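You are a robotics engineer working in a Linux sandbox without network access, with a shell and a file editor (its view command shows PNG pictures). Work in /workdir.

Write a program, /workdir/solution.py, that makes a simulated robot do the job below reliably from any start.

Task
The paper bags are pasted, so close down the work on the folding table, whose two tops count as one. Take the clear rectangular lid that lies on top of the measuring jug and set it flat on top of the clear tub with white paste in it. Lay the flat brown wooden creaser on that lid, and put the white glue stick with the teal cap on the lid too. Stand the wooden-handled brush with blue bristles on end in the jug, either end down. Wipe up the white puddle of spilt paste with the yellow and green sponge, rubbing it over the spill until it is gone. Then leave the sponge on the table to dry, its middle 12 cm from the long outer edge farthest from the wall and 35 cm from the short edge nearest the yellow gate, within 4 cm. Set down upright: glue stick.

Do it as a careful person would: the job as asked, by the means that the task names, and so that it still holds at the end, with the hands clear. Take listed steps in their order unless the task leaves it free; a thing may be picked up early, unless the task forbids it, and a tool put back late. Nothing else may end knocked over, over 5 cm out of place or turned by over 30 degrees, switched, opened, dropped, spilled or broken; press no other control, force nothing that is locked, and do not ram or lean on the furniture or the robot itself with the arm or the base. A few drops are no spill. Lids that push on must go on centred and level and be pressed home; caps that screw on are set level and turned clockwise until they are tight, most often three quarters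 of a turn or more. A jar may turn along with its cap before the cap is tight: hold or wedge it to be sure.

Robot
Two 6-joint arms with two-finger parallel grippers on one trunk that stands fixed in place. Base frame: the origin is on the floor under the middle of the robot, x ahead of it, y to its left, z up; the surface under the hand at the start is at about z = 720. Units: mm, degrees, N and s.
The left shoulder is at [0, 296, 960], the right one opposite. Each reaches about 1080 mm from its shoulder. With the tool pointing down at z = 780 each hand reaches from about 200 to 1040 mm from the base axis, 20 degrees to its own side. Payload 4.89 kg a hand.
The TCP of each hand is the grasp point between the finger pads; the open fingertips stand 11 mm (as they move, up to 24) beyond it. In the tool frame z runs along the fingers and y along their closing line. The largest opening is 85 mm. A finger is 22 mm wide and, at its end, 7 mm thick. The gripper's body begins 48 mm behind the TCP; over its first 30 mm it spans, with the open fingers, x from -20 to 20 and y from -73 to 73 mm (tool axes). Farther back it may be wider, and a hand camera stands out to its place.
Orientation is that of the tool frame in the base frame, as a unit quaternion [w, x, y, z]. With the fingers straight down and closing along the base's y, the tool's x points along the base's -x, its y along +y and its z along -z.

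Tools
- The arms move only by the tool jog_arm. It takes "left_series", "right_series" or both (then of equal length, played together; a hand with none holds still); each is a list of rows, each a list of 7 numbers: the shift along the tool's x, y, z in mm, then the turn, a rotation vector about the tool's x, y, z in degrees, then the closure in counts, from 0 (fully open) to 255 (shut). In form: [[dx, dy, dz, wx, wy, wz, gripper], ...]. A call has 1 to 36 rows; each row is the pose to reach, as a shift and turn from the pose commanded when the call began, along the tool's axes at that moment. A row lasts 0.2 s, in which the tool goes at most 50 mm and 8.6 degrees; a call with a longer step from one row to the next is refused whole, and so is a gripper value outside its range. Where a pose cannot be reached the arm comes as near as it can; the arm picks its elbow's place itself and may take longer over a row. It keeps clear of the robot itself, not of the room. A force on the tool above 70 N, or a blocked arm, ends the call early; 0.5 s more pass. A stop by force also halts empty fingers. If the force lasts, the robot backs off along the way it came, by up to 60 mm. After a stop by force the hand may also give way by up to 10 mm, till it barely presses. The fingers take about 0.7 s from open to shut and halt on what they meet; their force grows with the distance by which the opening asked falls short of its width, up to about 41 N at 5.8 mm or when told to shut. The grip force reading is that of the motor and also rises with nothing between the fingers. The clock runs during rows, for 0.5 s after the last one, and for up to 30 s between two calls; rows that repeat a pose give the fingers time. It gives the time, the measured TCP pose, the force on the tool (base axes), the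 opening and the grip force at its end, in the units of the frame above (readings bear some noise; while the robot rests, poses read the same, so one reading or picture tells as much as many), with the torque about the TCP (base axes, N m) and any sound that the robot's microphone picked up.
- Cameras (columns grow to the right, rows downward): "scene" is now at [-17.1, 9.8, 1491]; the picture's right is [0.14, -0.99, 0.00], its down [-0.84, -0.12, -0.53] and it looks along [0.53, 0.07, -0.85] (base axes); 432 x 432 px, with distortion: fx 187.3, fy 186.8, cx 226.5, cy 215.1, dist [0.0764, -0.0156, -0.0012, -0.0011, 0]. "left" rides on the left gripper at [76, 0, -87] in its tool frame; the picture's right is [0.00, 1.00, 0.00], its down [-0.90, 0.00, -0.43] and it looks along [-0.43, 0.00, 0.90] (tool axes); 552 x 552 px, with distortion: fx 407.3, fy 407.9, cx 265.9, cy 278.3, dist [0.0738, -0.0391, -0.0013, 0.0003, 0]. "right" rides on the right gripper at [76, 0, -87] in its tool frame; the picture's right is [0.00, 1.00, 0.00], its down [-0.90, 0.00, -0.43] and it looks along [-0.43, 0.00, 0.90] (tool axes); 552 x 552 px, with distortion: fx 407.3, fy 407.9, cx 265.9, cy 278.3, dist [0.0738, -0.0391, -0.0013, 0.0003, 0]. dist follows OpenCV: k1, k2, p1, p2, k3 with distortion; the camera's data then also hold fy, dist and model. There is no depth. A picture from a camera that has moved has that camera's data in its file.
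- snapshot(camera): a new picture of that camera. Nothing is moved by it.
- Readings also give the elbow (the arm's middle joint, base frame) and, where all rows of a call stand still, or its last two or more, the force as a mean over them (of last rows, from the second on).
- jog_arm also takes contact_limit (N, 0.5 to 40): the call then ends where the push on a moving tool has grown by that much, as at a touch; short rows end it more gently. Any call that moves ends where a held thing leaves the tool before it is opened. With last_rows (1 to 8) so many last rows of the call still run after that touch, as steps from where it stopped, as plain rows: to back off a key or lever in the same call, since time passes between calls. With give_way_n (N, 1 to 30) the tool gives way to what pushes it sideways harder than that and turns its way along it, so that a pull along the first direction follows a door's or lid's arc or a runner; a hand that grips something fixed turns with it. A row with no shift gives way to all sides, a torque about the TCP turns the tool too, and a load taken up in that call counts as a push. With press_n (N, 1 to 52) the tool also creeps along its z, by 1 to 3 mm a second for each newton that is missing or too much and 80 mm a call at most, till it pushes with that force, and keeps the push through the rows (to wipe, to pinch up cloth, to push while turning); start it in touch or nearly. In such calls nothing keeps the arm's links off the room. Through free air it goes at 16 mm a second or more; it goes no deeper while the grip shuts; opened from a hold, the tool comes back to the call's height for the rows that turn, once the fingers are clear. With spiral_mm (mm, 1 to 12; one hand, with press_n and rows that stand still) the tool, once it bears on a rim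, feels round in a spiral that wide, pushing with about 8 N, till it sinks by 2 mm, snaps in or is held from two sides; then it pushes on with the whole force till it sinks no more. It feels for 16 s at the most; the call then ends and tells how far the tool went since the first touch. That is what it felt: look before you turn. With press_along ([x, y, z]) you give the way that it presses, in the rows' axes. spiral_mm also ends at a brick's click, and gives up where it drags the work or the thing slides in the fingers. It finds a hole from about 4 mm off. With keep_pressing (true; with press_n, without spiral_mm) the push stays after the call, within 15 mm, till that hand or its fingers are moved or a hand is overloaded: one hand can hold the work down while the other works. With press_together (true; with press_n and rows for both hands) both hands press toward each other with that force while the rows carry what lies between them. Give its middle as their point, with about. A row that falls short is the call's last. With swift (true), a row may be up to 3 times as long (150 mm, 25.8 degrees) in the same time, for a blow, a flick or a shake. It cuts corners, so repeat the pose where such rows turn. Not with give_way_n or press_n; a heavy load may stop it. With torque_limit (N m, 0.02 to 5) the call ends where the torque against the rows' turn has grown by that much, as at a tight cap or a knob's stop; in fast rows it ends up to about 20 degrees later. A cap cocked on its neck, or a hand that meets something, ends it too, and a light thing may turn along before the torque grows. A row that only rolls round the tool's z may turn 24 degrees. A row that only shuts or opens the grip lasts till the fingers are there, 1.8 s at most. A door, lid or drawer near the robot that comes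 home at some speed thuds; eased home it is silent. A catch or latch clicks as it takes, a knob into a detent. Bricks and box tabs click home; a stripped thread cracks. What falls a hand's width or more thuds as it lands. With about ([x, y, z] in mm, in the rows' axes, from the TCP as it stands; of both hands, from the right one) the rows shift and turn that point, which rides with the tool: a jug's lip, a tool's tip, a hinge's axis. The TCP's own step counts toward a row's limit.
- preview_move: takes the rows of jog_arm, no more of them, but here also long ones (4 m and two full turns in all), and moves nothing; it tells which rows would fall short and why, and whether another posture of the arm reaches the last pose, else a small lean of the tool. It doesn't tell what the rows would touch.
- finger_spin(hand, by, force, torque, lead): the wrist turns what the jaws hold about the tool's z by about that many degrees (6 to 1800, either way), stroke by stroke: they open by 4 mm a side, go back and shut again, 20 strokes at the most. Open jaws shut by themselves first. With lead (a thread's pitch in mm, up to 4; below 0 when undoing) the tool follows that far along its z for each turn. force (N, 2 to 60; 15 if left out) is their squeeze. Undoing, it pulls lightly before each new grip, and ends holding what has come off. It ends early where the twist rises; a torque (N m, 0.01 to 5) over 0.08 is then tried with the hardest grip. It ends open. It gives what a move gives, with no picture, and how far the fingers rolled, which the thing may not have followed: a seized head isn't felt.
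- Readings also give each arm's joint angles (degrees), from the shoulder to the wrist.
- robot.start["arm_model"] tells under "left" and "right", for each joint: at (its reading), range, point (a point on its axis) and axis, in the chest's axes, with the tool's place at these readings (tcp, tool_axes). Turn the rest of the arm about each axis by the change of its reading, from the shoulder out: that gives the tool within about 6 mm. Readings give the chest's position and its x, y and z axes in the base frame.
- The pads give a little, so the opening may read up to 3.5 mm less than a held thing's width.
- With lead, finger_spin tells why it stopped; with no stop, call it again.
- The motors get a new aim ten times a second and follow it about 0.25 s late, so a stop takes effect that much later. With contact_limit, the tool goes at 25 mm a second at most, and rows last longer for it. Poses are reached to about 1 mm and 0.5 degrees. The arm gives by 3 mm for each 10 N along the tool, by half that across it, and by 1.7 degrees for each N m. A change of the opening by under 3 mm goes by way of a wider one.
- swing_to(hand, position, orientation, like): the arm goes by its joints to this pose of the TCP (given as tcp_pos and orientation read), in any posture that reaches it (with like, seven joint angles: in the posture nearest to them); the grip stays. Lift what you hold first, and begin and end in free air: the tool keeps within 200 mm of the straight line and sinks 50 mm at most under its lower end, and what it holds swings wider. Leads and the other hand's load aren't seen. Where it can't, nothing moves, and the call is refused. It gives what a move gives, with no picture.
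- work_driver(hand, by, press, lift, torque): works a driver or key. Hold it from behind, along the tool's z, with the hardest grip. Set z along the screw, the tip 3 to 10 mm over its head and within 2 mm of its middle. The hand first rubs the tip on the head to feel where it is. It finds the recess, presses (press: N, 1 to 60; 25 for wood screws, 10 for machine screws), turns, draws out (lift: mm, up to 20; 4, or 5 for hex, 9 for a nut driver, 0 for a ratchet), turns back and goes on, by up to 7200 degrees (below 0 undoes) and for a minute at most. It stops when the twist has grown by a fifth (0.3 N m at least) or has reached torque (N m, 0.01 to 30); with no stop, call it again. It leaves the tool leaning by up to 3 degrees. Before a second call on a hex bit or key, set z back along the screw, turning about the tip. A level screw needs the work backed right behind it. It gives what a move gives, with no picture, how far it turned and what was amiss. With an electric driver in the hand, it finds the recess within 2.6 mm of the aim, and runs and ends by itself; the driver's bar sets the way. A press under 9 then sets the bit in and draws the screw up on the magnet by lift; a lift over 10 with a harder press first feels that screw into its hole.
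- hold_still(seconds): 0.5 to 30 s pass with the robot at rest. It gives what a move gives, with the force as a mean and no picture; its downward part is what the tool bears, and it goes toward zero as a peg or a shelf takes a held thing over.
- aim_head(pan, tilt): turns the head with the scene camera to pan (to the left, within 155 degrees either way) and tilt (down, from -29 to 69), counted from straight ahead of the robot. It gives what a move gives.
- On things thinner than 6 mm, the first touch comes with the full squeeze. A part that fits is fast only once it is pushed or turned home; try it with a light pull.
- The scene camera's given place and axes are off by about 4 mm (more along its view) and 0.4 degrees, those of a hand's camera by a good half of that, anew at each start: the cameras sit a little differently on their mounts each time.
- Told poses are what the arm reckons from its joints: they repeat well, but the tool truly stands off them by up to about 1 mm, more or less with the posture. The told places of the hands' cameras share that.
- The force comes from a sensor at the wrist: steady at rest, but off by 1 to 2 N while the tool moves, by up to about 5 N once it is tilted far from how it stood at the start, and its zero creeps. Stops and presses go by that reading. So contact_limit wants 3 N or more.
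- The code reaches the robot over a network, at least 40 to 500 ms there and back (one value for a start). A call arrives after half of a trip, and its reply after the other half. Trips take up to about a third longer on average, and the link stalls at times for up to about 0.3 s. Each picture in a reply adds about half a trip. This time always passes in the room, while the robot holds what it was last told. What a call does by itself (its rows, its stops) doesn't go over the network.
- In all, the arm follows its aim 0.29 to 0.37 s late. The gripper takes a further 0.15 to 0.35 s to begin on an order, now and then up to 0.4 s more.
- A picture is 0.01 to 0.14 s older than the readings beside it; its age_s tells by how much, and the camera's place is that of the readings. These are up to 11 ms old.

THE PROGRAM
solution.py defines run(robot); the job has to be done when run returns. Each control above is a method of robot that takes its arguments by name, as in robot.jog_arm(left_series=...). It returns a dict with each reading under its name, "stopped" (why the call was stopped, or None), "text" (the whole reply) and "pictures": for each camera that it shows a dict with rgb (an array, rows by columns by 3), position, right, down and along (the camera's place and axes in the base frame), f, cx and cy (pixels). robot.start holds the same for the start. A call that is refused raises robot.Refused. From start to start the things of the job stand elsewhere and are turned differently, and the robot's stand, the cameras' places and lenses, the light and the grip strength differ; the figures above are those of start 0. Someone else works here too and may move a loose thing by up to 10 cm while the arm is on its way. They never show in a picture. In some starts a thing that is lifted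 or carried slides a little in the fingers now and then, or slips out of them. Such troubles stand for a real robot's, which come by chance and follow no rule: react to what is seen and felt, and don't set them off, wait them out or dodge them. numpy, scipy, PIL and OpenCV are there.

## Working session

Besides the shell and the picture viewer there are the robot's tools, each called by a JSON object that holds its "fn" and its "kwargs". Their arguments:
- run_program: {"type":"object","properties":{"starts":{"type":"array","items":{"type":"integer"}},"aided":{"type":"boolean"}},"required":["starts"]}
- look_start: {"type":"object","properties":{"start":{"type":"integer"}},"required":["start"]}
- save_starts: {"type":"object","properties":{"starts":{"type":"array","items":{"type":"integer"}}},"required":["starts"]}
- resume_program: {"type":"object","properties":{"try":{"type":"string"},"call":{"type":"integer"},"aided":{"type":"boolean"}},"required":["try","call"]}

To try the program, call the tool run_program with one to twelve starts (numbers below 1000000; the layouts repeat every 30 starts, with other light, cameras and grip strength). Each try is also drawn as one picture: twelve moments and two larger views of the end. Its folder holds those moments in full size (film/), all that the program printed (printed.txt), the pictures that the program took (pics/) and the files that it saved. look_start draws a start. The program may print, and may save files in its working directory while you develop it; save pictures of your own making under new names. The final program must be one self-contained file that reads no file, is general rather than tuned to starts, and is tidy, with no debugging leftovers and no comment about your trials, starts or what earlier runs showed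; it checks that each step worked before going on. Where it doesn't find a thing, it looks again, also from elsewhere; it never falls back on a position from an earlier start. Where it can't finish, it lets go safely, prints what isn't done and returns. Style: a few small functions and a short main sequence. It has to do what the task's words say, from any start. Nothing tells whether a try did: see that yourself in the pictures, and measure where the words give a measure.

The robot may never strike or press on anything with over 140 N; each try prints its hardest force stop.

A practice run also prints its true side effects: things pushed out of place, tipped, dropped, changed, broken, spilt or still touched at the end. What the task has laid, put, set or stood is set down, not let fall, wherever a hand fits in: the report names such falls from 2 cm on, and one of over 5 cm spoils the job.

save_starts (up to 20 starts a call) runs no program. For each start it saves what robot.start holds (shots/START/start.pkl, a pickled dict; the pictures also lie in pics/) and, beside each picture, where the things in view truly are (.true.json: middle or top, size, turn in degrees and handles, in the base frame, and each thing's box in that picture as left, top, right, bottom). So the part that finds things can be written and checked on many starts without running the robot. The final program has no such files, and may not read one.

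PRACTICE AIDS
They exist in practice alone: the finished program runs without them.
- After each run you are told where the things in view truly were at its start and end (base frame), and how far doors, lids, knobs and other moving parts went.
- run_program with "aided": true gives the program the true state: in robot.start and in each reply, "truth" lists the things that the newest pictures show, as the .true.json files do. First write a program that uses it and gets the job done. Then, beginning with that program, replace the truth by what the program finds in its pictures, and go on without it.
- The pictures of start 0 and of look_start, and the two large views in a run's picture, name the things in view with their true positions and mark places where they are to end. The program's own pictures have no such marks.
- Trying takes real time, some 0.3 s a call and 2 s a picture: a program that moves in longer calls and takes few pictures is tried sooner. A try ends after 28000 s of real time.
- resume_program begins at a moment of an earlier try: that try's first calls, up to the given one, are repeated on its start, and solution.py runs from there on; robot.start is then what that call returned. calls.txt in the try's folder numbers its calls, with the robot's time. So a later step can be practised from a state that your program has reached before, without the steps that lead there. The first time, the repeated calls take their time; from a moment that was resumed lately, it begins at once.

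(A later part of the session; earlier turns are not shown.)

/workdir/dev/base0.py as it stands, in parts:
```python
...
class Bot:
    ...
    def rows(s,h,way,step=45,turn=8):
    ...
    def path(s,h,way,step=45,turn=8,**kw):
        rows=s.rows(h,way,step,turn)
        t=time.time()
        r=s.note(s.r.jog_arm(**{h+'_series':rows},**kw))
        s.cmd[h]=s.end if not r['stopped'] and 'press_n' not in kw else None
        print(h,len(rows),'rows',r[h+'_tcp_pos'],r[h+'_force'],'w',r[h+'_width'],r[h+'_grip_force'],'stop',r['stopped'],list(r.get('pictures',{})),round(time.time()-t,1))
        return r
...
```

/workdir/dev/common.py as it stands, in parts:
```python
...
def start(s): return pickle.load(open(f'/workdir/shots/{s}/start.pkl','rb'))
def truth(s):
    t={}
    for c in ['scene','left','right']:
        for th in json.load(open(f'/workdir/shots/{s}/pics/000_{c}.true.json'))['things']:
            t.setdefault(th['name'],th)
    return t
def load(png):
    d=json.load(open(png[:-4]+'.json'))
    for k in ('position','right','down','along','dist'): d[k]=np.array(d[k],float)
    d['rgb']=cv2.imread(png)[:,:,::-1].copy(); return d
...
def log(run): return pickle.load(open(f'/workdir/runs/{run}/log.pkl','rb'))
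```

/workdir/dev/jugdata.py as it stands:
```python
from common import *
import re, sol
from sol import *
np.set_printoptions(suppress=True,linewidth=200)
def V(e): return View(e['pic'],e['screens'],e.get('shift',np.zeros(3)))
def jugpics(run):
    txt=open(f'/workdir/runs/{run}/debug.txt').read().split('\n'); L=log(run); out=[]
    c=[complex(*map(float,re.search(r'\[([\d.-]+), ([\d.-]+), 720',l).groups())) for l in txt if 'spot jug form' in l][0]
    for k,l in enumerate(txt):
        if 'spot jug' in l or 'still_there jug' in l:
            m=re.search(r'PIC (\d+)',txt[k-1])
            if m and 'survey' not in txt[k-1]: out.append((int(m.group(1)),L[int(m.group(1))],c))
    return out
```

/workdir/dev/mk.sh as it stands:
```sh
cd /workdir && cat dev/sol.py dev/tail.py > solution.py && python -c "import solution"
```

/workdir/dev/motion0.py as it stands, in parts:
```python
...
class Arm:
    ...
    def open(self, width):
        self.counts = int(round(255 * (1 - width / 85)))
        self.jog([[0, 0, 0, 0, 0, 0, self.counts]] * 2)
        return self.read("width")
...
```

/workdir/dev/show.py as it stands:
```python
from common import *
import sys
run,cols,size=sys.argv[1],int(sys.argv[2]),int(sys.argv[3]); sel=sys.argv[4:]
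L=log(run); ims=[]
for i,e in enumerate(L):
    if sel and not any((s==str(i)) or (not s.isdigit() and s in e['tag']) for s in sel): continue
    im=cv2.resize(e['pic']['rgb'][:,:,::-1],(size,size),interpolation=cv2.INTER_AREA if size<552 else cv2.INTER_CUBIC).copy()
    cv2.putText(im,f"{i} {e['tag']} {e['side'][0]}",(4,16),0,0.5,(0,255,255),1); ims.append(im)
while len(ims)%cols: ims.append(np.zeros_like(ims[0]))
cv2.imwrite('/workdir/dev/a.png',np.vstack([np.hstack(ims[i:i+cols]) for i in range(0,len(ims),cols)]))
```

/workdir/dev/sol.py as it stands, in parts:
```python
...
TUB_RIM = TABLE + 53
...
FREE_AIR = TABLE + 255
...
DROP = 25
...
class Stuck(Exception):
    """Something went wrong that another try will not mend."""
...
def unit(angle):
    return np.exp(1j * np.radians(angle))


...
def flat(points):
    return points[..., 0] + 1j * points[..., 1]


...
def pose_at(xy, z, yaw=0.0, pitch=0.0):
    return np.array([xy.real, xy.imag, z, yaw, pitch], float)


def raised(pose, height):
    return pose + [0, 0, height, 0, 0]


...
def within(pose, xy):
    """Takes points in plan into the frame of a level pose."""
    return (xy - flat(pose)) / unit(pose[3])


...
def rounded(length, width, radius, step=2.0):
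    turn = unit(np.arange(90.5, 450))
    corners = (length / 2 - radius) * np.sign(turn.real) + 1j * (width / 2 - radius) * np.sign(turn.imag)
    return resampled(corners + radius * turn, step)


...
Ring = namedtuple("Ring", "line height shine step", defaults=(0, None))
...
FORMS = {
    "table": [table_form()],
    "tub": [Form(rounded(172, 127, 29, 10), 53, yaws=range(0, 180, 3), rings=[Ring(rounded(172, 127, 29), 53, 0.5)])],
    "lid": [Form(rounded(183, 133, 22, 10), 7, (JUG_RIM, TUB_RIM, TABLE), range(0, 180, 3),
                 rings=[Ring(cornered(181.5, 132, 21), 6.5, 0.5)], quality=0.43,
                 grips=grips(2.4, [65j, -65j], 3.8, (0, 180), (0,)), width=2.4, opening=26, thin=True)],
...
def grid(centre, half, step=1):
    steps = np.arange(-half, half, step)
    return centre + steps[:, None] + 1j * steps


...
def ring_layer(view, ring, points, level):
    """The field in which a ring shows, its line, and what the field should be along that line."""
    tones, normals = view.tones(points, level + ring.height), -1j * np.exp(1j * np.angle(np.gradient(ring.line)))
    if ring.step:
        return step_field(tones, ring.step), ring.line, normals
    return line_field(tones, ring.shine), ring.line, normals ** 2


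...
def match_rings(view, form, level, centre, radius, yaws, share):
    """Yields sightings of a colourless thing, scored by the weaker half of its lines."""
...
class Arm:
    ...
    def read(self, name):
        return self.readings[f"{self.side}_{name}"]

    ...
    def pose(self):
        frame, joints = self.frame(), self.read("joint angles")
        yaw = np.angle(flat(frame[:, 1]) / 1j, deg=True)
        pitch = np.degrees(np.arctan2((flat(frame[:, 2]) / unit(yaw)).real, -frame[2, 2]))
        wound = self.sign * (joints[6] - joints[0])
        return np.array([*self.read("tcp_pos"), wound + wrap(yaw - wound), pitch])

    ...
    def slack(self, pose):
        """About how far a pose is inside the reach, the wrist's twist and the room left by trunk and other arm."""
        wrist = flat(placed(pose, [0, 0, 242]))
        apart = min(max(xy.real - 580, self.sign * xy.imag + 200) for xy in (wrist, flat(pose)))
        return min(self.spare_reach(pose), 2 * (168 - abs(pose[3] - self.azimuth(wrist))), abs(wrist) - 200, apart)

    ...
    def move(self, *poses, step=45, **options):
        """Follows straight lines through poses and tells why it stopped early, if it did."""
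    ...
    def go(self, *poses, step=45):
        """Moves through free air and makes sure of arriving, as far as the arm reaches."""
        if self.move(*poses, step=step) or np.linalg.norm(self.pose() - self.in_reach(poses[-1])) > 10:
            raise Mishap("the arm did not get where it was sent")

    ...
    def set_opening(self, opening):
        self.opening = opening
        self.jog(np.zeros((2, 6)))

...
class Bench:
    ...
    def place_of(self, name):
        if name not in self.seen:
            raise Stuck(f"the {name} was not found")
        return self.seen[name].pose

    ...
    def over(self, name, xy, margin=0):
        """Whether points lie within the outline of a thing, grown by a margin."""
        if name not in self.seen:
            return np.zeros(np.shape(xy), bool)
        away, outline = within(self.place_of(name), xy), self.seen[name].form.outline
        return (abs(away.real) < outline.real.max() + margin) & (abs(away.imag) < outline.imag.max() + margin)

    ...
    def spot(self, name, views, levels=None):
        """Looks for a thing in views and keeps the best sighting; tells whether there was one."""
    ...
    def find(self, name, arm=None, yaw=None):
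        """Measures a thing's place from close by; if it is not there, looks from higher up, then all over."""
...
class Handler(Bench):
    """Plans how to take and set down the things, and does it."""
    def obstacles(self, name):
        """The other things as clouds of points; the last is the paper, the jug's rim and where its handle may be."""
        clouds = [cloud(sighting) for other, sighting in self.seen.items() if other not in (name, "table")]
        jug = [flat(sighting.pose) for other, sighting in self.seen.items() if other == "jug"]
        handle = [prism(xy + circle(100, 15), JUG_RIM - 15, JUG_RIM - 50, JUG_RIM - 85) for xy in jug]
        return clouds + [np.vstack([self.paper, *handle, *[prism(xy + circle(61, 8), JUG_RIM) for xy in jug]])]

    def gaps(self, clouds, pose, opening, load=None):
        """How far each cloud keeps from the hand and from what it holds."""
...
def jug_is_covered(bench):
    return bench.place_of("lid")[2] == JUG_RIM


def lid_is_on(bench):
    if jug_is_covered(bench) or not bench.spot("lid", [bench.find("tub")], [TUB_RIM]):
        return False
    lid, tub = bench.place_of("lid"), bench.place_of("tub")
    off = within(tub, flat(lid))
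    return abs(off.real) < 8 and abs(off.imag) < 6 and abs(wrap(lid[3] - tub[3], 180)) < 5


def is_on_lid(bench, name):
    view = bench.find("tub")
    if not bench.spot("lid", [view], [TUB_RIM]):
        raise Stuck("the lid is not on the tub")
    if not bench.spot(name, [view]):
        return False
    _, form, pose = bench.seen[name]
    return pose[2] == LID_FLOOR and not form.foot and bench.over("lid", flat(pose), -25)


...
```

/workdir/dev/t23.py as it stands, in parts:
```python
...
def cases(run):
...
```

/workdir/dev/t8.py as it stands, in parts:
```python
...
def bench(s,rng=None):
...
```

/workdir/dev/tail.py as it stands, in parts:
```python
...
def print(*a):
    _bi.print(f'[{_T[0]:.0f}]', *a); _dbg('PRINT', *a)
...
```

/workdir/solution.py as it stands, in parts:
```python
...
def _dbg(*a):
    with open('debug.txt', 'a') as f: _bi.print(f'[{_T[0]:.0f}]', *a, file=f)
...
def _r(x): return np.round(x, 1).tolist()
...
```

```bash
cd /workdir && grep -n "spot lid" runs/016_start56/debug.txt; tail -22 runs/016_start56/debug.txt | cut -c1-200; cat dev/stains.py; cd dev; python stains.py $(cd ../runs; ls -d 016_*); cp a.png b.png; python show.py 016_start56 3 480 $(grep -B2 "spot lid" ../runs/016_start56/debug.txt | grep -o "PIC [0-9]*" | tail -6 | cut -c5-)
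```

```text
17:[27] spot lid form0 score 1.86 [616.7, -338.1, 865.0, 102.6, 0.0]
25:[50] spot lid form0 score 1.98 [616.7, -337.9, 865.0, 102.4, 0.0]
29:[56] spot lid form0 score 1.98 [612.8, -339.0, 865.0, 102.4, 0.0]
33:[65] spot lid form0 score 2.03 [615.3, -334.4, 865.0, 102.7, 0.0]
40:[75] spot lid form0 score 1.93 [614.0, -336.7, 865.0, 102.3, 0.0]
59:[109] spot lid form0 score 1.32 [705.7, 4.8, 773.0, 155.4, 0.0]
62:[109] spot lid form0 score 1.30 [705.6, 4.8, 773.0, 155.7, 0.0]
86:[149] spot lid form0 score 1.65 [704.9, 5.8, 773.0, 156.2, 0.0]
90:[149] spot lid form0 score 1.65 [704.9, 5.7, 773.0, 156.2, 0.0]
112:[182] spot lid form0 score 1.31 [704.8, 5.7, 773.0, 156.1, 0.0]
177:[318] spot lid NONE
181:[318] spot lid NONE
[307]     #106 l 13 rows  -> [584.6, 148.2, 977.7, -14.2, -12.6] F [0.4, 0.4, 0.5] w 85.3 0.1  
[307]   PIC 32 #107 g/find_stains/look
[307] find_stains []
[311]     #108 l 12 rows  -> [420.2, 458.9, 1081.0, 0.2, 0.0] F [0.1, 0.1, 0.5] w 85.3 0.0  
[314]     #109 r 12 rows  -> [561.9, -135.2, 977.2, 16.0, -13.0] F [1.3, -0.4, -0.2] w 84.8 0.0  
[314]   PIC 33 #110 find/close_up/look
[314] spot sponge form0 score 8.57 [509.0, -150.8, 720.0, 120.0, 0.0]
[318]     #111 r 8 rows  -> [727.5, 16.1, 984.5, 23.6, -6.9] F [0.4, -1.4, 0.2] w 84.8 0.1  
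[318]   PIC 34 #112 find/close_up/look
[318] spot tub form0 score 1.68 [701.4, 4.7, 720.0, 156.5, 0.0]
[318] spot lid NONE
[318] PRINT Not done: creaser on the lid (the lid is not on the tub)
[318]   PIC 35 #113 find/close_up/look
[318] spot tub form0 score 1.68 [701.4, 4.7, 720.0, 156.4, 0.0]
[318] spot lid NONE
[318] PRINT Not done: glue stick on the lid (the lid is not on the tub)
[324]     #114 r 12 rows  -> [670.1, -339.0, 1054.1, -5.2, -13.2] F [0.7, -0.5, -0.2] w 84.8 0.1  
[324]   PIC 36 #115 find/close_up/look
[324] spot jug form0 score 1.81 [615.2, -334.4, 720.0, -2.1, 0.0]
[324] spot brush NONE
[328]     #116 r 10 rows  -> [420.0, -460.6, 1079.1, 0.2, -0.0] F [0.6, -0.4, -0.2] w 84.8 0.1  
[328] cpu 32
from jugdata import *
import sys
rows=[]
for run in sys.argv[1:]:
    L=log(run); txt=open(f'../runs/{run}/debug.txt').read(); c=flat(np.array(truth(int(run.split("start")[1])%30)["folding table"]["top"]))-282+56j
    es=[e for e in L if 'find_stains' in e['tag']]
    sv=min([e for e in L[:6] if 'survey' in e['tag']],key=lambda e:abs(flat(np.array(e['pic']['position']))-c))
    ims=[]
    for e in [sv]+(es[:1]+es[-1:] if es else [sv,sv]):
        p=dict(e['pic']); 
        for k in ('position','right','down','along','dist'): p[k]=np.array(p[k],float)
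        im=ortho(p,720,c.real-140,c.real+140,c.imag-140,c.imag+140,1.25)[:,:,::-1].copy(); cv2.putText(im,run[4:]+' '+e['tag'][:5],(3,14),0,0.45,(0,255,255),1); ims.append(im)
    rows.append(np.vstack(ims))
n=6 if len(rows)>8 else len(rows)
while len(rows)%n: rows.append(np.zeros_like(rows[0]))
cv2.imwrite('a.png',np.vstack([np.hstack(rows[i:i+n]) for i in range(0,len(rows),n)]))
```

View /workdir/dev/a.png

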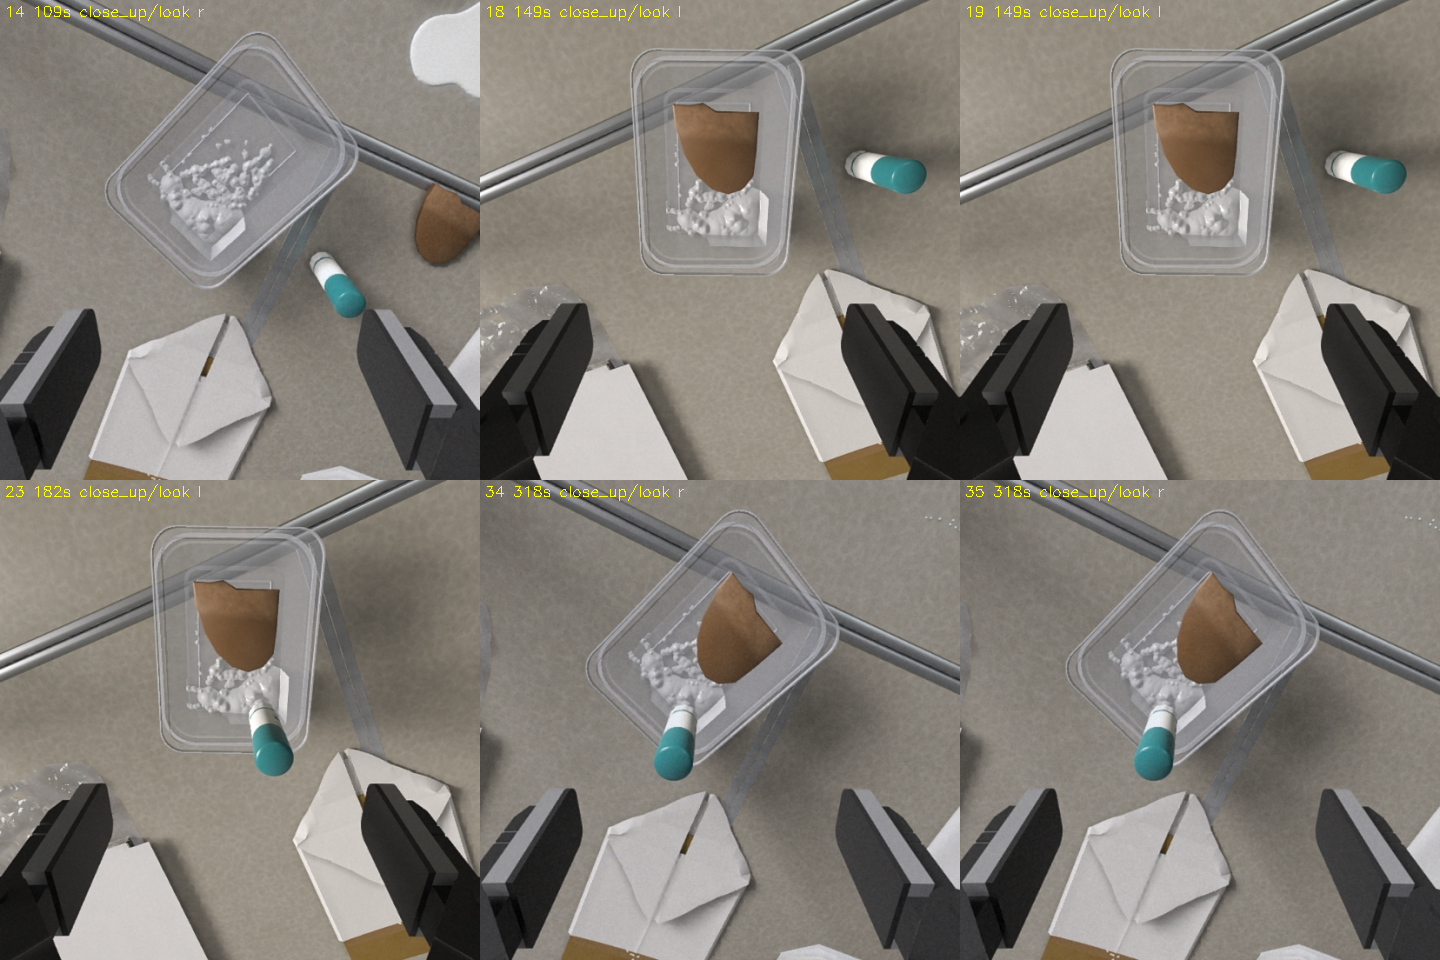

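View /workdir/dev/b.png

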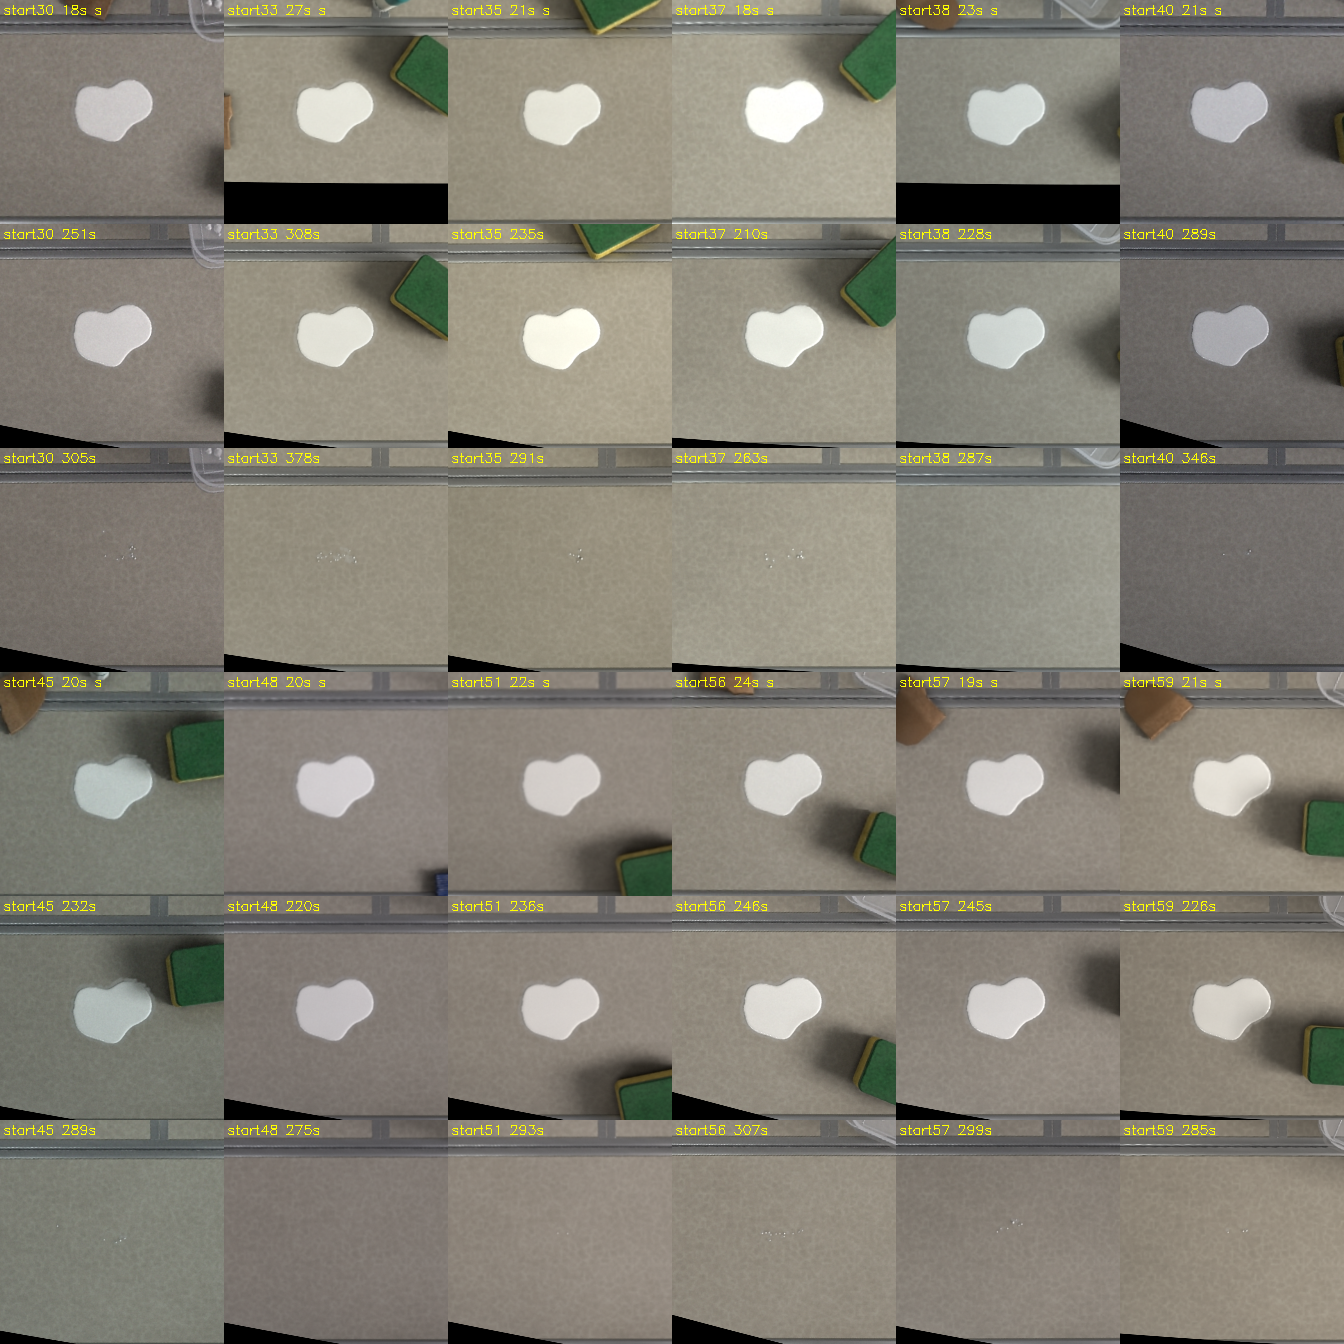

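View /workdir/runs/016_start45/film.png

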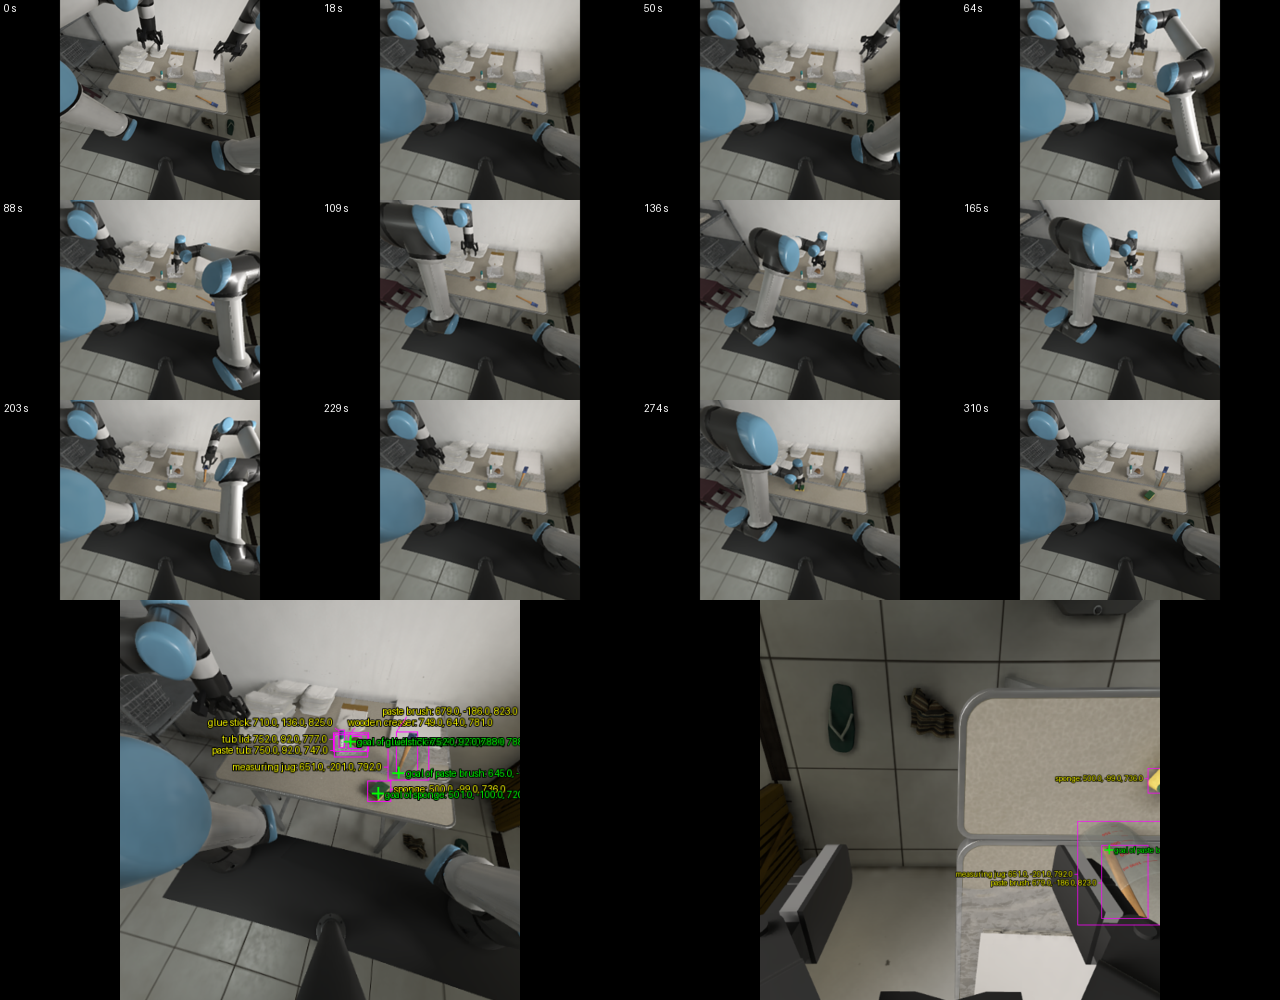

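```bash
cd /workdir/dev && cat > t26.py <<'E'
from jugdata import *
from t23 import cases
import glob, os
from multiprocessing import Pool
base=rounded(181.5,132,21,1.0)
def prof(v,c,z,shine=0.5):
    """best fit's support along a 1 mm ring for each of the candidate peaks"""
    f=FORMS['lid'][0]; out=[]
    for m in match_rings(v,f,z,c,40,np.arange(0,180,3.),0.85):
        half=160; cen=flat(m.pose); turn=unit(m.pose[3]); best=None
        field,ring,normals=ring_layer(v,Ring(base,6.5,shine),grid(cen,half),z)
        for size in np.linspace(0.975,1.025,21):
            at=ring*turn*size+half*(1+1j)
            a=(ndimage.map_coordinates(field,[at.real,at.imag],order=1)/(normals*turn**2)).real
            if best is None or np.nansum(a)>np.nansum(best): best=a
        out.append((m.score,best,within(pose_at(c,0,m.pose[3]),cen)))
    return out
def job(run):
    L=log(run); rows=[]; cs=cases(run); on=False
    for pic,kind,c,z in cs[:16]:
        if z!=773: continue
        if kind=='on' and not (run=='013_start13' and pic==4): on=True
        if run=='013_start13' and pic==4: kind='bare'
        if run=='016_start56' and on: kind='on'
        rows.append((run,pic,kind,prof(V(L[pic]),c,z)))
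    return rows
if __name__=='__main__':
    runs=sorted(os.path.basename(p) for p in glob.glob('/workdir/runs/01[346]_*'))
    R=sum(Pool(2).map(job,runs),[]); pickle.dump(R,open('t26.pkl','wb'))
E
time python t26.py; cat > t27.py <<'E'
from jugdata import *
R=pickle.load(open('t26.pkl','rb')); base=rounded(181.5,132,21,1.0)
corner=(abs(base.real)>181.5/2-21)&(abs(base.imag)>66-21)
print(sorted([(round(float(max([p[0] for p in r[3]],default=0)),2),r[0],r[1]) for r in R if r[2]=='on'])[:24])
for k in (1,2,3,4,6,1000):
  for frac in (0.4,0.5,0.6,0.75,1.0):
    sel=corner|(np.arange(len(base))%k==0)
    def sc(a):
        a=a[sel]; a=a[~np.isnan(a)]; return np.sort(ndimage.uniform_filter1d(a,15,mode='wrap'))[:int(len(a)*frac)].clip(0).mean()
    S={kind:np.sort([max([sc(p[1]) for p in r[3]],default=0) for r in R if r[2]==kind]) for kind in ('on','bare')}
    print(k,frac,'true',np.round(S['on'][[0,2,5,20]],2),'false',np.round(S['bare'][[-1,-14,-16]],2),'ratio %.2f'%(S['on'][0]/S['bare'][-1]))
E
python t27.py
```

```text
[(0.81, '016_start56', 35), (0.83, '016_start56', 34), (1.26, '014_start26', 24), (1.27, '014_start26', 37), (1.28, '014_start26', 36), (1.31, '016_start56', 13), (1.31, '016_start56', 14), (1.31, '016_start56', 23), (1.32, '013_start9', 22), (1.32, '013_start9', 34), (1.33, '013_start9', 33), (1.35, '014_start8', 24), (1.38, '014_start8', 35), (1.38, '014_start8', 36), (1.4, '013_start8', 22), (1.4, '014_start21', 24), (1.4, '014_start21', 48), (1.4, '016_start38', 34), (1.41, '014_start21', 47), (1.41, '016_start38', 23), (1.41, '016_start38', 35), (1.41, '016_start40', 13), (1.48, '013_start12', 22), (1.49, '013_start12', 33)]
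1 0.4 true [0.47 0.48 0.51 0.58] false [0.7  0.43 0.43] ratio 0.68
1 0.5 true [0.52 0.54 0.58 0.62] false [0.73 0.53 0.53] ratio 0.72
1 0.6 true [0.57 0.58 0.63 0.67] false [0.76 0.59 0.59] ratio 0.76
1 0.75 true [0.64 0.64 0.68 0.71] false [0.79 0.66 0.66] ratio 0.81
1 1.0 true [0.72 0.73 0.76 0.77] false [0.83 0.74 0.74] ratio 0.87
2 0.4 true [0.37 0.48 0.51 0.59] false [0.64 0.33 0.33] ratio 0.58
2 0.5 true [0.47 0.53 0.56 0.64] false [0.68 0.44 0.43] ratio 0.68
2 0.6 true [0.53 0.58 0.6  0.68] false [0.72 0.52 0.51] ratio 0.75
2 0.75 true [0.61 0.64 0.66 0.73] false [0.75 0.6  0.59] ratio 0.81
2 1.0 true [0.7  0.73 0.73 0.78] false [0.8  0.69 0.69] ratio 0.87
3 0.4 true [0.3  0.49 0.51 0.57] false [0.6  0.28 0.28] ratio 0.49
3 0.5 true [0.4  0.54 0.56 0.64] false [0.65 0.37 0.36] ratio 0.61
3 0.6 true [0.48 0.59 0.6  0.68] false [0.69 0.46 0.45] ratio 0.69
3 0.75 true [0.56 0.65 0.66 0.72] false [0.73 0.55 0.54] ratio 0.77
3 1.0 true [0.66 0.73 0.73 0.78] false [0.78 0.65 0.65] ratio 0.84
4 0.4 true [0.25 0.49 0.5  0.54] false [0.58 0.25 0.25] ratio 0.44
4 0.5 true [0.35 0.55 0.56 0.6 ] false [0.63 0.33 0.33] ratio 0.55
4 0.6 true [0.43 0.59 0.61 0.66] false [0.67 0.41 0.41] ratio 0.64
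4 0.75 true [0.52 0.65 0.66 0.71] false [0.71 0.52 0.51] ratio 0.73
4 1.0 true [0.63 0.73 0.73 0.78] false [0.77 0.63 0.62] ratio 0.81
6 0.4 true [0.22 0.46 0.47 0.52] false [0.54 0.21 0.21] ratio 0.40
6 0.5 true [0.29 0.52 0.54 0.58] false [0.59 0.28 0.28] ratio 0.49
6 0.6 true [0.37 0.57 0.59 0.63] false [0.63 0.36 0.36] ratio 0.58
6 0.75 true [0.47 0.63 0.65 0.69] false [0.68 0.47 0.46] ratio 0.69
6 1.0 true [0.58 0.71 0.73 0.76] false [0.75 0.59 0.59] ratio 0.78
1000 0.4 true [0.11 0.29 0.3  0.45] false [0.43 0.13 0.13] ratio 0.25
1000 0.5 true [0.16 0.36 0.41 0.53] false [0.49 0.18 0.18] ratio 0.32
1000 0.6 true [0.2  0.43 0.49 0.58] false [0.54 0.24 0.24] ratio 0.37
1000 0.75 true [0.28 0.51 0.58 0.65] false [0.6  0.33 0.33] ratio 0.47
1000 1.0 true [0.43 0.61 0.68 0.72] false [0.68 0.47 0.47] ratio 0.63
real	0m45.778s
user	1m17.266s
sys	0m7.117s
```

```bash
cd /workdir/dev && python - <<'E'
import pickle
R=pickle.load(open('t26.pkl','rb'))
print(sorted([(round(float(max([p[0] for p in r[3]],default=0)),2),r[0],r[1]) for r in R if r[2]=='bare'])[-18:])
E
grep -n "PRINT\|spot lid\|spot tub\|still_there" ../runs/016_start40/debug.txt | cut -c1-150 | head -40; for s in 30 57 33; do grep -B12 -A3 "PRINT" ../runs/016_start$s/debug.txt | cut -c1-210; echo; done
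```

```text
[(0.74, '016_start57', 9), (0.78, '014_start27', 66), (0.79, '014_start27', 45), (0.8, '014_start27', 29), (0.8, '014_start27', 60), (0.81, '014_start27', 10), (0.81, '014_start27', 24), (0.81, '014_start27', 37), (0.81, '014_start27', 49), (0.81, '014_start27', 53), (0.81, '014_start27', 59), (0.82, '014_start27', 6), (0.82, '014_start27', 19), (0.82, '014_start27', 25), (0.82, '014_start27', 33), (0.82, '014_start27', 41), (0.83, '014_start27', 14), (1.47, '016_start40', 17)]
16:[24] spot tub form0 score 2.10 [686.4, 34.2, 720.0, 57.3, 0.0]
17:[24] spot lid form0 score 1.93 [581.5, -322.3, 865.0, 105.2, 0.0]
25:[45] spot lid form0 score 1.94 [581.2, -322.4, 865.0, 105.3, 0.0]
29:[51] spot lid form0 score 1.91 [581.8, -321.2, 865.0, 105.3, 0.0]
33:[60] spot lid form0 score 1.93 [582.5, -323.2, 865.0, 105.2, 0.0]
37:[65] spot tub form0 score 2.13 [687.5, 36.6, 720.0, 57.3, 0.0]
40:[69] spot lid form0 score 1.92 [582.2, -322.1, 865.0, 105.3, 0.0]
44:[76] still_there lid True [(1.26, 0.7)]
51:[88] still_there tub True [(1.3, 2.9), (0.95, 7.2)]
53:[92] PRINT Trying again: the lid slipped out of the fingers
58:[99] spot tub form0 score 2.08 [687.6, 36.1, 720.0, 57.3, 0.0]
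59:[99] spot lid form0 score 1.42 [699.2, 28.5, 773.0, 56.7, 0.0]
62:[102] spot lid form0 score 1.42 [699.5, 28.3, 773.0, 56.8, 0.0]
67:[112] spot lid form0 score 1.30 [701.9, 26.1, 773.0, 56.7, 0.0]
71:[120] spot lid form0 score 1.29 [699.4, 29.8, 773.0, 56.8, 0.0]
75:[126] spot tub form0 score 2.09 [689.0, 35.5, 720.0, 57.3, 0.0]
78:[128] spot lid form0 score 1.33 [700.8, 27.9, 773.0, 56.7, 0.0]
82:[134] still_there lid True [(1.41, 0.3), (0.5, 8.9)]
89:[144] still_there tub True [(1.5, 0.7)]
96:[156] spot tub form0 score 2.06 [688.9, 35.7, 720.0, 57.4, 0.0]
97:[156] spot lid form0 score 1.64 [691.7, 33.1, 773.0, 57.0, 0.0]
99:[156] spot tub form0 score 2.06 [688.9, 35.7, 720.0, 57.3, 0.0]
100:[156] spot lid form0 score 1.64 [691.6, 33.1, 773.0, 57.0, 0.0]
108:[166] still_there creaser True [(4.77, 1.3)]
115:[180] still_there lid True [(1.96, 0.5)]
122:[191] spot tub form0 score 2.06 [689.0, 35.8, 720.0, 57.3, 0.0]
123:[191] spot lid form0 score 1.65 [691.8, 33.2, 773.0, 57.0, 0.0]
126:[191] spot tub form0 score 2.06 [689.0, 35.7, 720.0, 57.3, 0.0]
127:[191] spot lid form0 score 1.63 [691.8, 33.2, 773.0, 57.0, 0.0]
135:[204] still_there glue stick True [(6.18, 0.9)]
141:[215] still_there lid True [(1.67, 1.1), (0.9, 13.6)]
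148:[226] spot tub form0 score 1.79 [689.3, 35.8, 720.0, 57.3, 0.0]
149:[226] spot lid form0 score 1.61 [692.0, 33.2, 773.0, 57.0, 0.0]
161:[244] still_there brush True [(3.04, 3.4)]
168:[258] still_there jug True [(2.02, 0.8)]
189:[296] still_there sponge True [(1.18, 2.7)]
212:[354] spot tub form0 score 1.77 [689.4, 35.6, 720.0, 57.4, 0.0]
213:[354] spot lid form0 score 1.63 [692.2, 33.1, 773.0, 57.1, 0.0]
216:[354] spot tub form0 score 1.80 [689.2, 35.4, 720.0, 57.5, 0.0]
217:[354] spot lid form0 score 1.62 [692.1, 33.0, 773.0, 57.0, 0.0]
[179]   PIC 28 #80 find/close_up/look
[179] spot brush form0 score 2.03 [558.6, -116.1, 720.0, 32.0, 0.0]
[179] plan_grip brush right cost 1273 [506.3, -148.8, 745.0, -148.0, -45.0] gaps [ 88.  82.  96. 102.  inf  62.  59.] w35
[186]     #81 r 29 rows  -> [506.9, -150.6, 794.6, -147.7, -45.1] F [-2.3, 1.3, -1.0] w 56.1 0.0  
[186]   PIC 29 #82 stand_brush/pick/approach
[186] still_there brush True [(1.73, 0.8)]
[190]     #83 r 11 rows {'contact_limit': 4} -> [507.0, -148.3, 742.8, -148.2, -45.1] F [-2.1, 1.7, -0.1] w 56.1 0.3 stopped in row 10 (right hand): the force on the tool changed by as much as was asked; the co
[190] feel_down 0.4
[191]     #84 r 2 rows  -> [506.7, -148.3, 745.2, -148.2, -44.9] F [-2.2, 1.3, -1.5] w 56.1 0.1  
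[193]     #85 r 2 rows  -> [506.7, -148.5, 745.7, -148.2, -44.9] F [-1.9, 0.8, 0.0] w 0.0 28.3  
[195]     #86 r 2 rows  -> [506.8, -148.3, 745.7, -148.2, -44.8] F [-2.0, 1.4, -1.3] w 56.1 0.0  
[196]     #87 r 3 rows  -> [476.3, -166.7, 780.6, -148.2, -45.1] F [-1.8, 1.9, -1.2] w 56.1 0.0  
[196] PRINT Trying again: the fingers missed the brush
[203]     #88 r 27 rows  -> [647.8, -373.5, 1052.7, -8.3, -13.5] F [0.7, -0.8, -0.2] w 85.1 0.1  
[203]   PIC 30 #89 find/close_up/look
[203] spot jug form0 score 2.33 [592.8, -365.2, 720.0, -0.8, 0.0]

[169] spot jug form0 score 2.21 [554.5, -249.6, 720.0, -0.8, 0.0]
[172]     #72 r 9 rows  -> [462.7, -87.1, 978.2, 24.6, -13.0] F [0.7, 0.7, -0.3] w 85.3 0.1  
[172]   PIC 25 #73 find/close_up/look
[172] spot brush form0 score 3.22 [411.5, -108.4, 720.0, 2.0, 0.0]
[172] plan_grip brush right cost 1336 [349.8, -110.6, 745.0, 182.0, -45.0] gaps [ inf 183.  86.  inf  inf  74.  72.] w35
[179]     #74 r 28 rows  -> [349.0, -111.3, 795.0, 182.0, -45.0] F [-0.7, -0.6, 0.0] w 55.9 0.0  
[179]   PIC 26 #75 stand_brush/pick/approach
[179] still_there brush True [(4.43, 0.8)]
[182]     #76 r 11 rows {'contact_limit': 4} -> [350.0, -110.5, 746.3, 181.9, -44.9] F [-0.7, -0.4, 0.1] w 55.9 0.1  
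[182] feel_down None
[184]     #77 r 2 rows  -> [350.1, -110.5, 746.4, 181.9, -44.9] F [-0.8, -0.4, 0.3] w 55.9 0.0  
[185]     #78 r 3 rows  -> [314.8, -111.4, 781.2, 181.9, -45.0] F [-0.7, -0.5, 0.2] w 55.9 0.1  
[185] PRINT Trying again: the fingers missed the brush
[191]     #79 r 28 rows  -> [586.5, -234.3, 1047.2, 18.6, -15.7] F [0.4, 0.9, -1.0] w 85.3 0.1  
[193]     #80 r 4 rows  -> [608.8, -244.7, 1052.4, 4.2, -13.1] F [0.0, 0.5, -0.2] w 85.3 0.1  
[193]   PIC 27 #81 find/close_up/look

[218] spot brush form0 score 3.46 [515.2, -77.4, 720.0, 194.0, 0.0]
[218] plan_grip brush right cost 1146 [429.8, -98.7, 747.3, 194.0, -30.0] gaps [ inf  inf  inf  inf  inf 127. 140.] w17
[225]     #76 r 23 rows  -> [435.6, -97.9, 975.3, 186.6, -29.6] F [-1.1, 0.5, -0.7] w 43.9 0.1  
[227]     #77 r 6 rows  -> [429.5, -97.7, 796.8, 194.1, -30.0] F [-1.0, 0.5, -0.4] w 43.9 0.0  
[227]   PIC 26 #78 stand_brush/pick/approach
[227] still_there brush True [(3.47, 1.4)]
[233]     #79 r 10 rows {'contact_limit': 4} -> [429.6, -99.1, 744.3, 194.2, -30.0] F [-1.0, 0.3, 1.0] w 43.9 0.2 stopped in row 9 (right hand): the force on the tool changed by as much as was asked; the comman
[233] feel_down -0.7
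[234]     #80 r 2 rows  -> [429.6, -99.1, 746.5, 194.2, -30.1] F [-1.1, 0.1, -0.3] w 43.9 0.0  
[236]     #81 r 2 rows  -> [429.6, -99.1, 746.4, 194.1, -29.9] F [-1.1, 0.2, -0.5] w 0.0 34.2  
[239]     #82 r 2 rows  -> [429.5, -99.0, 746.6, 194.1, -29.9] F [-0.9, 0.0, -0.8] w 44.8 0.0  
[240]     #83 r 3 rows  -> [405.5, -105.4, 789.4, 194.1, -30.0] F [-0.8, 0.4, -0.5] w 44.8 0.0  
[240] PRINT Trying again: the fingers missed the brush
[247]     #84 r 27 rows  -> [666.9, -316.5, 1039.0, 30.1, -16.1] F [-1.0, 0.6, 0.0] w 84.8 0.0  
[250]     #85 r 7 rows  -> [727.4, -364.0, 1052.2, -6.5, -13.5] F [-0.9, -0.5, 0.3] w 84.8 0.1  
[250]   PIC 27 #86 find/close_up/look
```

```bash
cd /workdir && for r in runs/01[1346]_*; do n=$(grep -c . $r/printed.txt); if [ $n -gt 0 ]; then echo "$r: $(cut -d']' -f2 $r/printed.txt | sort | uniq -c | tr -s ' ' | tr '\n' ';' | cut -c1-230)"; fi; done; python - <<'E'
import re,glob,numpy as np
for r in sorted(glob.glob('/workdir/runs/01[346]_*')):
    last={}; out=[]; held=None
    for l in open(r+'/debug.txt'):
        m=re.search(r'\[(\d+)\] spot (.*?) form\d score [\d.]+ \[([\d.-]+), ([\d.-]+), ([\d.]+)',l)
        if m:
            n=m.group(2); c=float(m.group(3))+1j*float(m.group(4)); z=m.group(5)
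            if n in last and abs(last[n][0]-c)>22 and z==last[n][1] and n!='table' and not (n=='sponge' and int(m.group(1))>250 and len([x for x in out if 'sponge' in x])==0 and 'find_stains []' in prev): out.append(f'{n}@{m.group(1)}:{abs(last[n][0]-c):.0f}')
            last[n]=(c,z)
        if 'find_stains' in l and 'PIC' not in l: prev=l
    if out: print(r[-12:],out)
E
```

```text
runs/011_start0:  1 Trying again: the jug was not found;
runs/011_start1:  2 Trying again: the brush slipped out of the fingers; 4 Trying again: the fingers missed the lid; 1 Trying again: the lid slipped out of the fingers;
runs/011_start2:  1 Trying again: the arm did not get where it was sent; 1 Trying again: the creaser slipped out of the fingers;
runs/011_start4:  1 Not done: brush in the jug (it did not work in several tries); 6 Trying again: the jug was not found;
runs/011_start7:  1 Not done: brush in the jug (it did not work in several tries); 1 Not done: spill wiped and sponge laid out (no hand can take the sponge to its place); 2 Trying again: the brush slipped out of the fingers; 4 Trying again: the ju
runs/013_start10:  1 Not done: brush in the jug (the jug was not found); 1 Not done: creaser on the lid (the lid is not on the tub); 1 Not done: finding all the things (it did not work in several tries); 1 Not done: glue stick on the lid (the lid i
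runs/013_start14:  1 Trying again: the fingers missed the brush;
runs/013_start18:  1 Not done: brush in the jug (the brush was not found); 1 Not done: finding all the things (it did not work in several tries);
runs/013_start8:  1 Not done: brush in the jug (it did not work in several tries); 1 Not done: creaser on the lid (it did not work in several tries); 1 Not done: glue stick on the lid (it did not work in several tries); 1 Not done: hands clear (it
runs/014_start18:  2 Trying again: the brush did not come down where it should;
runs/014_start21:  1 Not done: brush in the jug (it did not work in several tries); 8 Trying again: the arm did not get where it was sent;
runs/014_start26:  1 Not done: brush in the jug (no hand can take the brush to its place); 1 Trying again: the fingers missed the brush;
runs/014_start27:  1 Not done: creaser on the lid (it did not work in several tries); 1 Not done: glue stick on the lid (it did not work in several tries); 1 Trying again: the arm did not get where it was sent; 1 Trying again: the brush did not com
runs/016_start30:  1 Trying again: the fingers missed the brush;
runs/016_start33:  1 Trying again: the fingers missed the brush;
runs/016_start40:  1 Trying again: the lid slipped out of the fingers;
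runs/016_start56:  1 Not done: creaser on the lid (the lid is not on the tub); 1 Not done: glue stick on the lid (the lid is not on the tub);
runs/016_start57:  1 Trying again: the fingers missed the brush;
/013_start10 ['sponge@230:247']
/013_start14 ['brush@232:52']
s/013_start8 ['brush@182:99']
/014_start23 ['sponge@286:203']
/014_start26 ['brush@209:99']
/014_start27 ['brush@1015:89']
/014_start28 ['brush@168:63']
/016_start30 ['brush@208:88']
/016_start33 ['brush@254:63']
```

```bash
cd /workdir && python - <<'E'
s=open('dev/sol.py').read()
def rep(a,b,n=1):
    global s
    assert s.count(a)==n,(s.count(a),a)
    s=s.replace(a,b)
rep('''def lid_is_on(bench):
    if jug_is_covered(bench) or not bench.spot("lid", [bench.find("tub")], [TUB_RIM]):
        return False
    lid, tub = bench.place_of("lid"), bench.place_of("tub")
''','''def lid_is_on(bench):
    if jug_is_covered(bench) or not bench.spot("lid", [bench.find("tub")], [TUB_RIM]):
        return False
    lid, tub = bench.place_of("lid"), bench.place_of("tub")
''')
rep('''    view = bench.find("tub")
    if not bench.spot("lid", [view], [TUB_RIM]):
        raise Stuck("the lid is not on the tub")
''','''    """Things on the lid may hide its rim; it then counts as lying where it was last seen."""
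    view = bench.find("tub")
    bench.spot("lid", [view], [TUB_RIM])
    if bench.place_of("lid")[2] != TUB_RIM or not bench.over("tub", flat(bench.place_of("lid")), -40):
        raise Stuck("the lid is not on the tub")
''')
rep('abs(wrist) - 200, apart)','abs(wrist) - 215, apart)')
open('dev/sol.py','w').write(s)
import pickle
keys={L:round(pickle.load(open(f'shots/{L}/start.pkl','rb'))['left_tcp_pos'][0],0) for L in range(30)}
print(keys)
print({L:pickle.load(open(f'shots/{L}/start.pkl','rb'))['left_tcp_pos'] for L in (1,2)})
E
sed -n 1,3p runs/016_start30/debug.txt | cut -c1-150; cat > dev/fault.py <<'E'

# ---- practice only: let a carried thing fall, to try the recovery ----
_FAULT = {}
_carry = Handler.carry
def _drop(arm):
    keep = arm.opening
    arm.set_opening(min(85, arm.read('width') + 22)); arm.set_opening(keep); _dbg('INJECTED DROP', _r(arm.pose()))
    _FAULT.clear(); arm.move(arm.pose())
def _carry2(self, arm, pose):
    if _FAULT.get('name') == arm.load.name:
        here, clouds, f = arm.pose(), self.obstacles(arm.load.name), _FAULT['at']
        if f > 1.5 and f < 2.5:
            _carry(self, arm, pose); _drop(arm)
        elif f <= 1:
            way = np.linspace(here, pose, 14)
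            for height in np.arange(max(here[2] + 20, pose[2]), FREE_AIR + 150, 15):
                way[:, 2] = height
                if all(self.gaps(clouds, p, arm.load.form.width, arm.load).min() > 15 for p in way): break
            arm.go(raised(here, 4), raised(here, 15), way[0], way[0] + f * (way[-1] - way[0]), step=28); _drop(arm)
    _carry(self, arm, pose)
Handler.carry = _carry2
_run2 = run
def run(robot):
    t = [x for x in robot.start['truth'] if x['name'] == 'paste tub'][0]['centre']
    for (x, y), (name, at) in _PLAN.items():
        if abs(x - t[0]) < 1.5 and abs(y - t[1]) < 1.5: _FAULT.update(name=name, at=at); print('fault', name, at)
    _run2(robot)
E
cat > dev/mkfault.py <<'E'
import sys; sys.path.insert(0,'/workdir/dev')
from common import *
plan={tuple(round(v,1) for v in truth(L%30)['paste tub']['centre'][:2]):f for L,f in eval(sys.argv[1]).items()}
open('/workdir/solution.py','w').write(''.join(open(f'/workdir/dev/{n}.py').read() for n in ('sol','tail','fault'))+f'_PLAN = {plan!r}\n')
E
python dev/mkfault.py "{1:('glue stick',.5),2:('glue stick',2),4:('creaser',.5),6:('creaser',2),9:('lid',.5),11:('lid',1),12:('brush',.5),13:('brush',2),14:('sponge',.5),16:('glue stick',.2),17:('lid',.25),19:('glue stick',.8)}" && python -c "import solution; print(solution._PLAN)"; python - <<'E'
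import json
print([ (t['name'],list(t)) for t in json.load(open('/workdir/shots/1/pics/000_scene.true.json'))['things']][:2])
E
```

```text
{0: 468.0, 1: 598.0, 2: 547.0, 3: 550.0, 4: 554.0, 5: 540.0, 6: 529.0, 7: 536.0, 8: 486.0, 9: 467.0, 10: 603.0, 11: 527.0, 12: 518.0, 13: 523.0, 14: 460.0, 15: 504.0, 16: 529.0, 17: 544.0, 18: 551.0, 19: 551.0, 20: 549.0, 21: 548.0, 22: 540.0, 23: 553.0, 24: 522.0, 25: 626.0, 26: 544.0, 27: 594.0, 28: 591.0, 29: 524.0}
{1: [598.3, 277.9, 1117.4], 2: [547.2, 121.2, 1120.6]}
[3]     #1 l 11 rows  -> [419.5, 460.2, 1080.1, -0.0, 0.1] F [0.2, -0.1, 0.6] w 85.1 0.1  
[5]     #2 r 5 rows  -> [524.7, -324.4, 1177.7, -4.8, -12.9] F [0.1, -1.0, -0.4] w 85.1 0.0  
[5]   PIC 0 #3 take_stock/survey/look
{(740.0, 144.0): ('glue stick', 0.5), (750.0, 9.0): ('glue stick', 2), (738.0, 96.0): ('creaser', 0.5), (706.0, -125.0): ('creaser', 2), (623.0, -9.0): ('lid', 0.5), (721.0, 52.0): ('lid', 1), (753.0, 47.0): ('brush', 0.5), (720.0, 10.0): ('brush', 2), (735.0, -57.0): ('sponge', 0.5), (793.0, 40.0): ('glue stick', 0.2), (767.0, -9.0): ('lid', 0.25), (647.0, 17.0): ('glue stick', 0.8)}
[('tub lid', ['name', 'centre', 'size', 'yaw', 'tilt', 'foot_top_z', 'box']), ('paste tub', ['name', 'centre', 'size', 'yaw', 'tilt', 'foot_top_z', 'box'])]
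```

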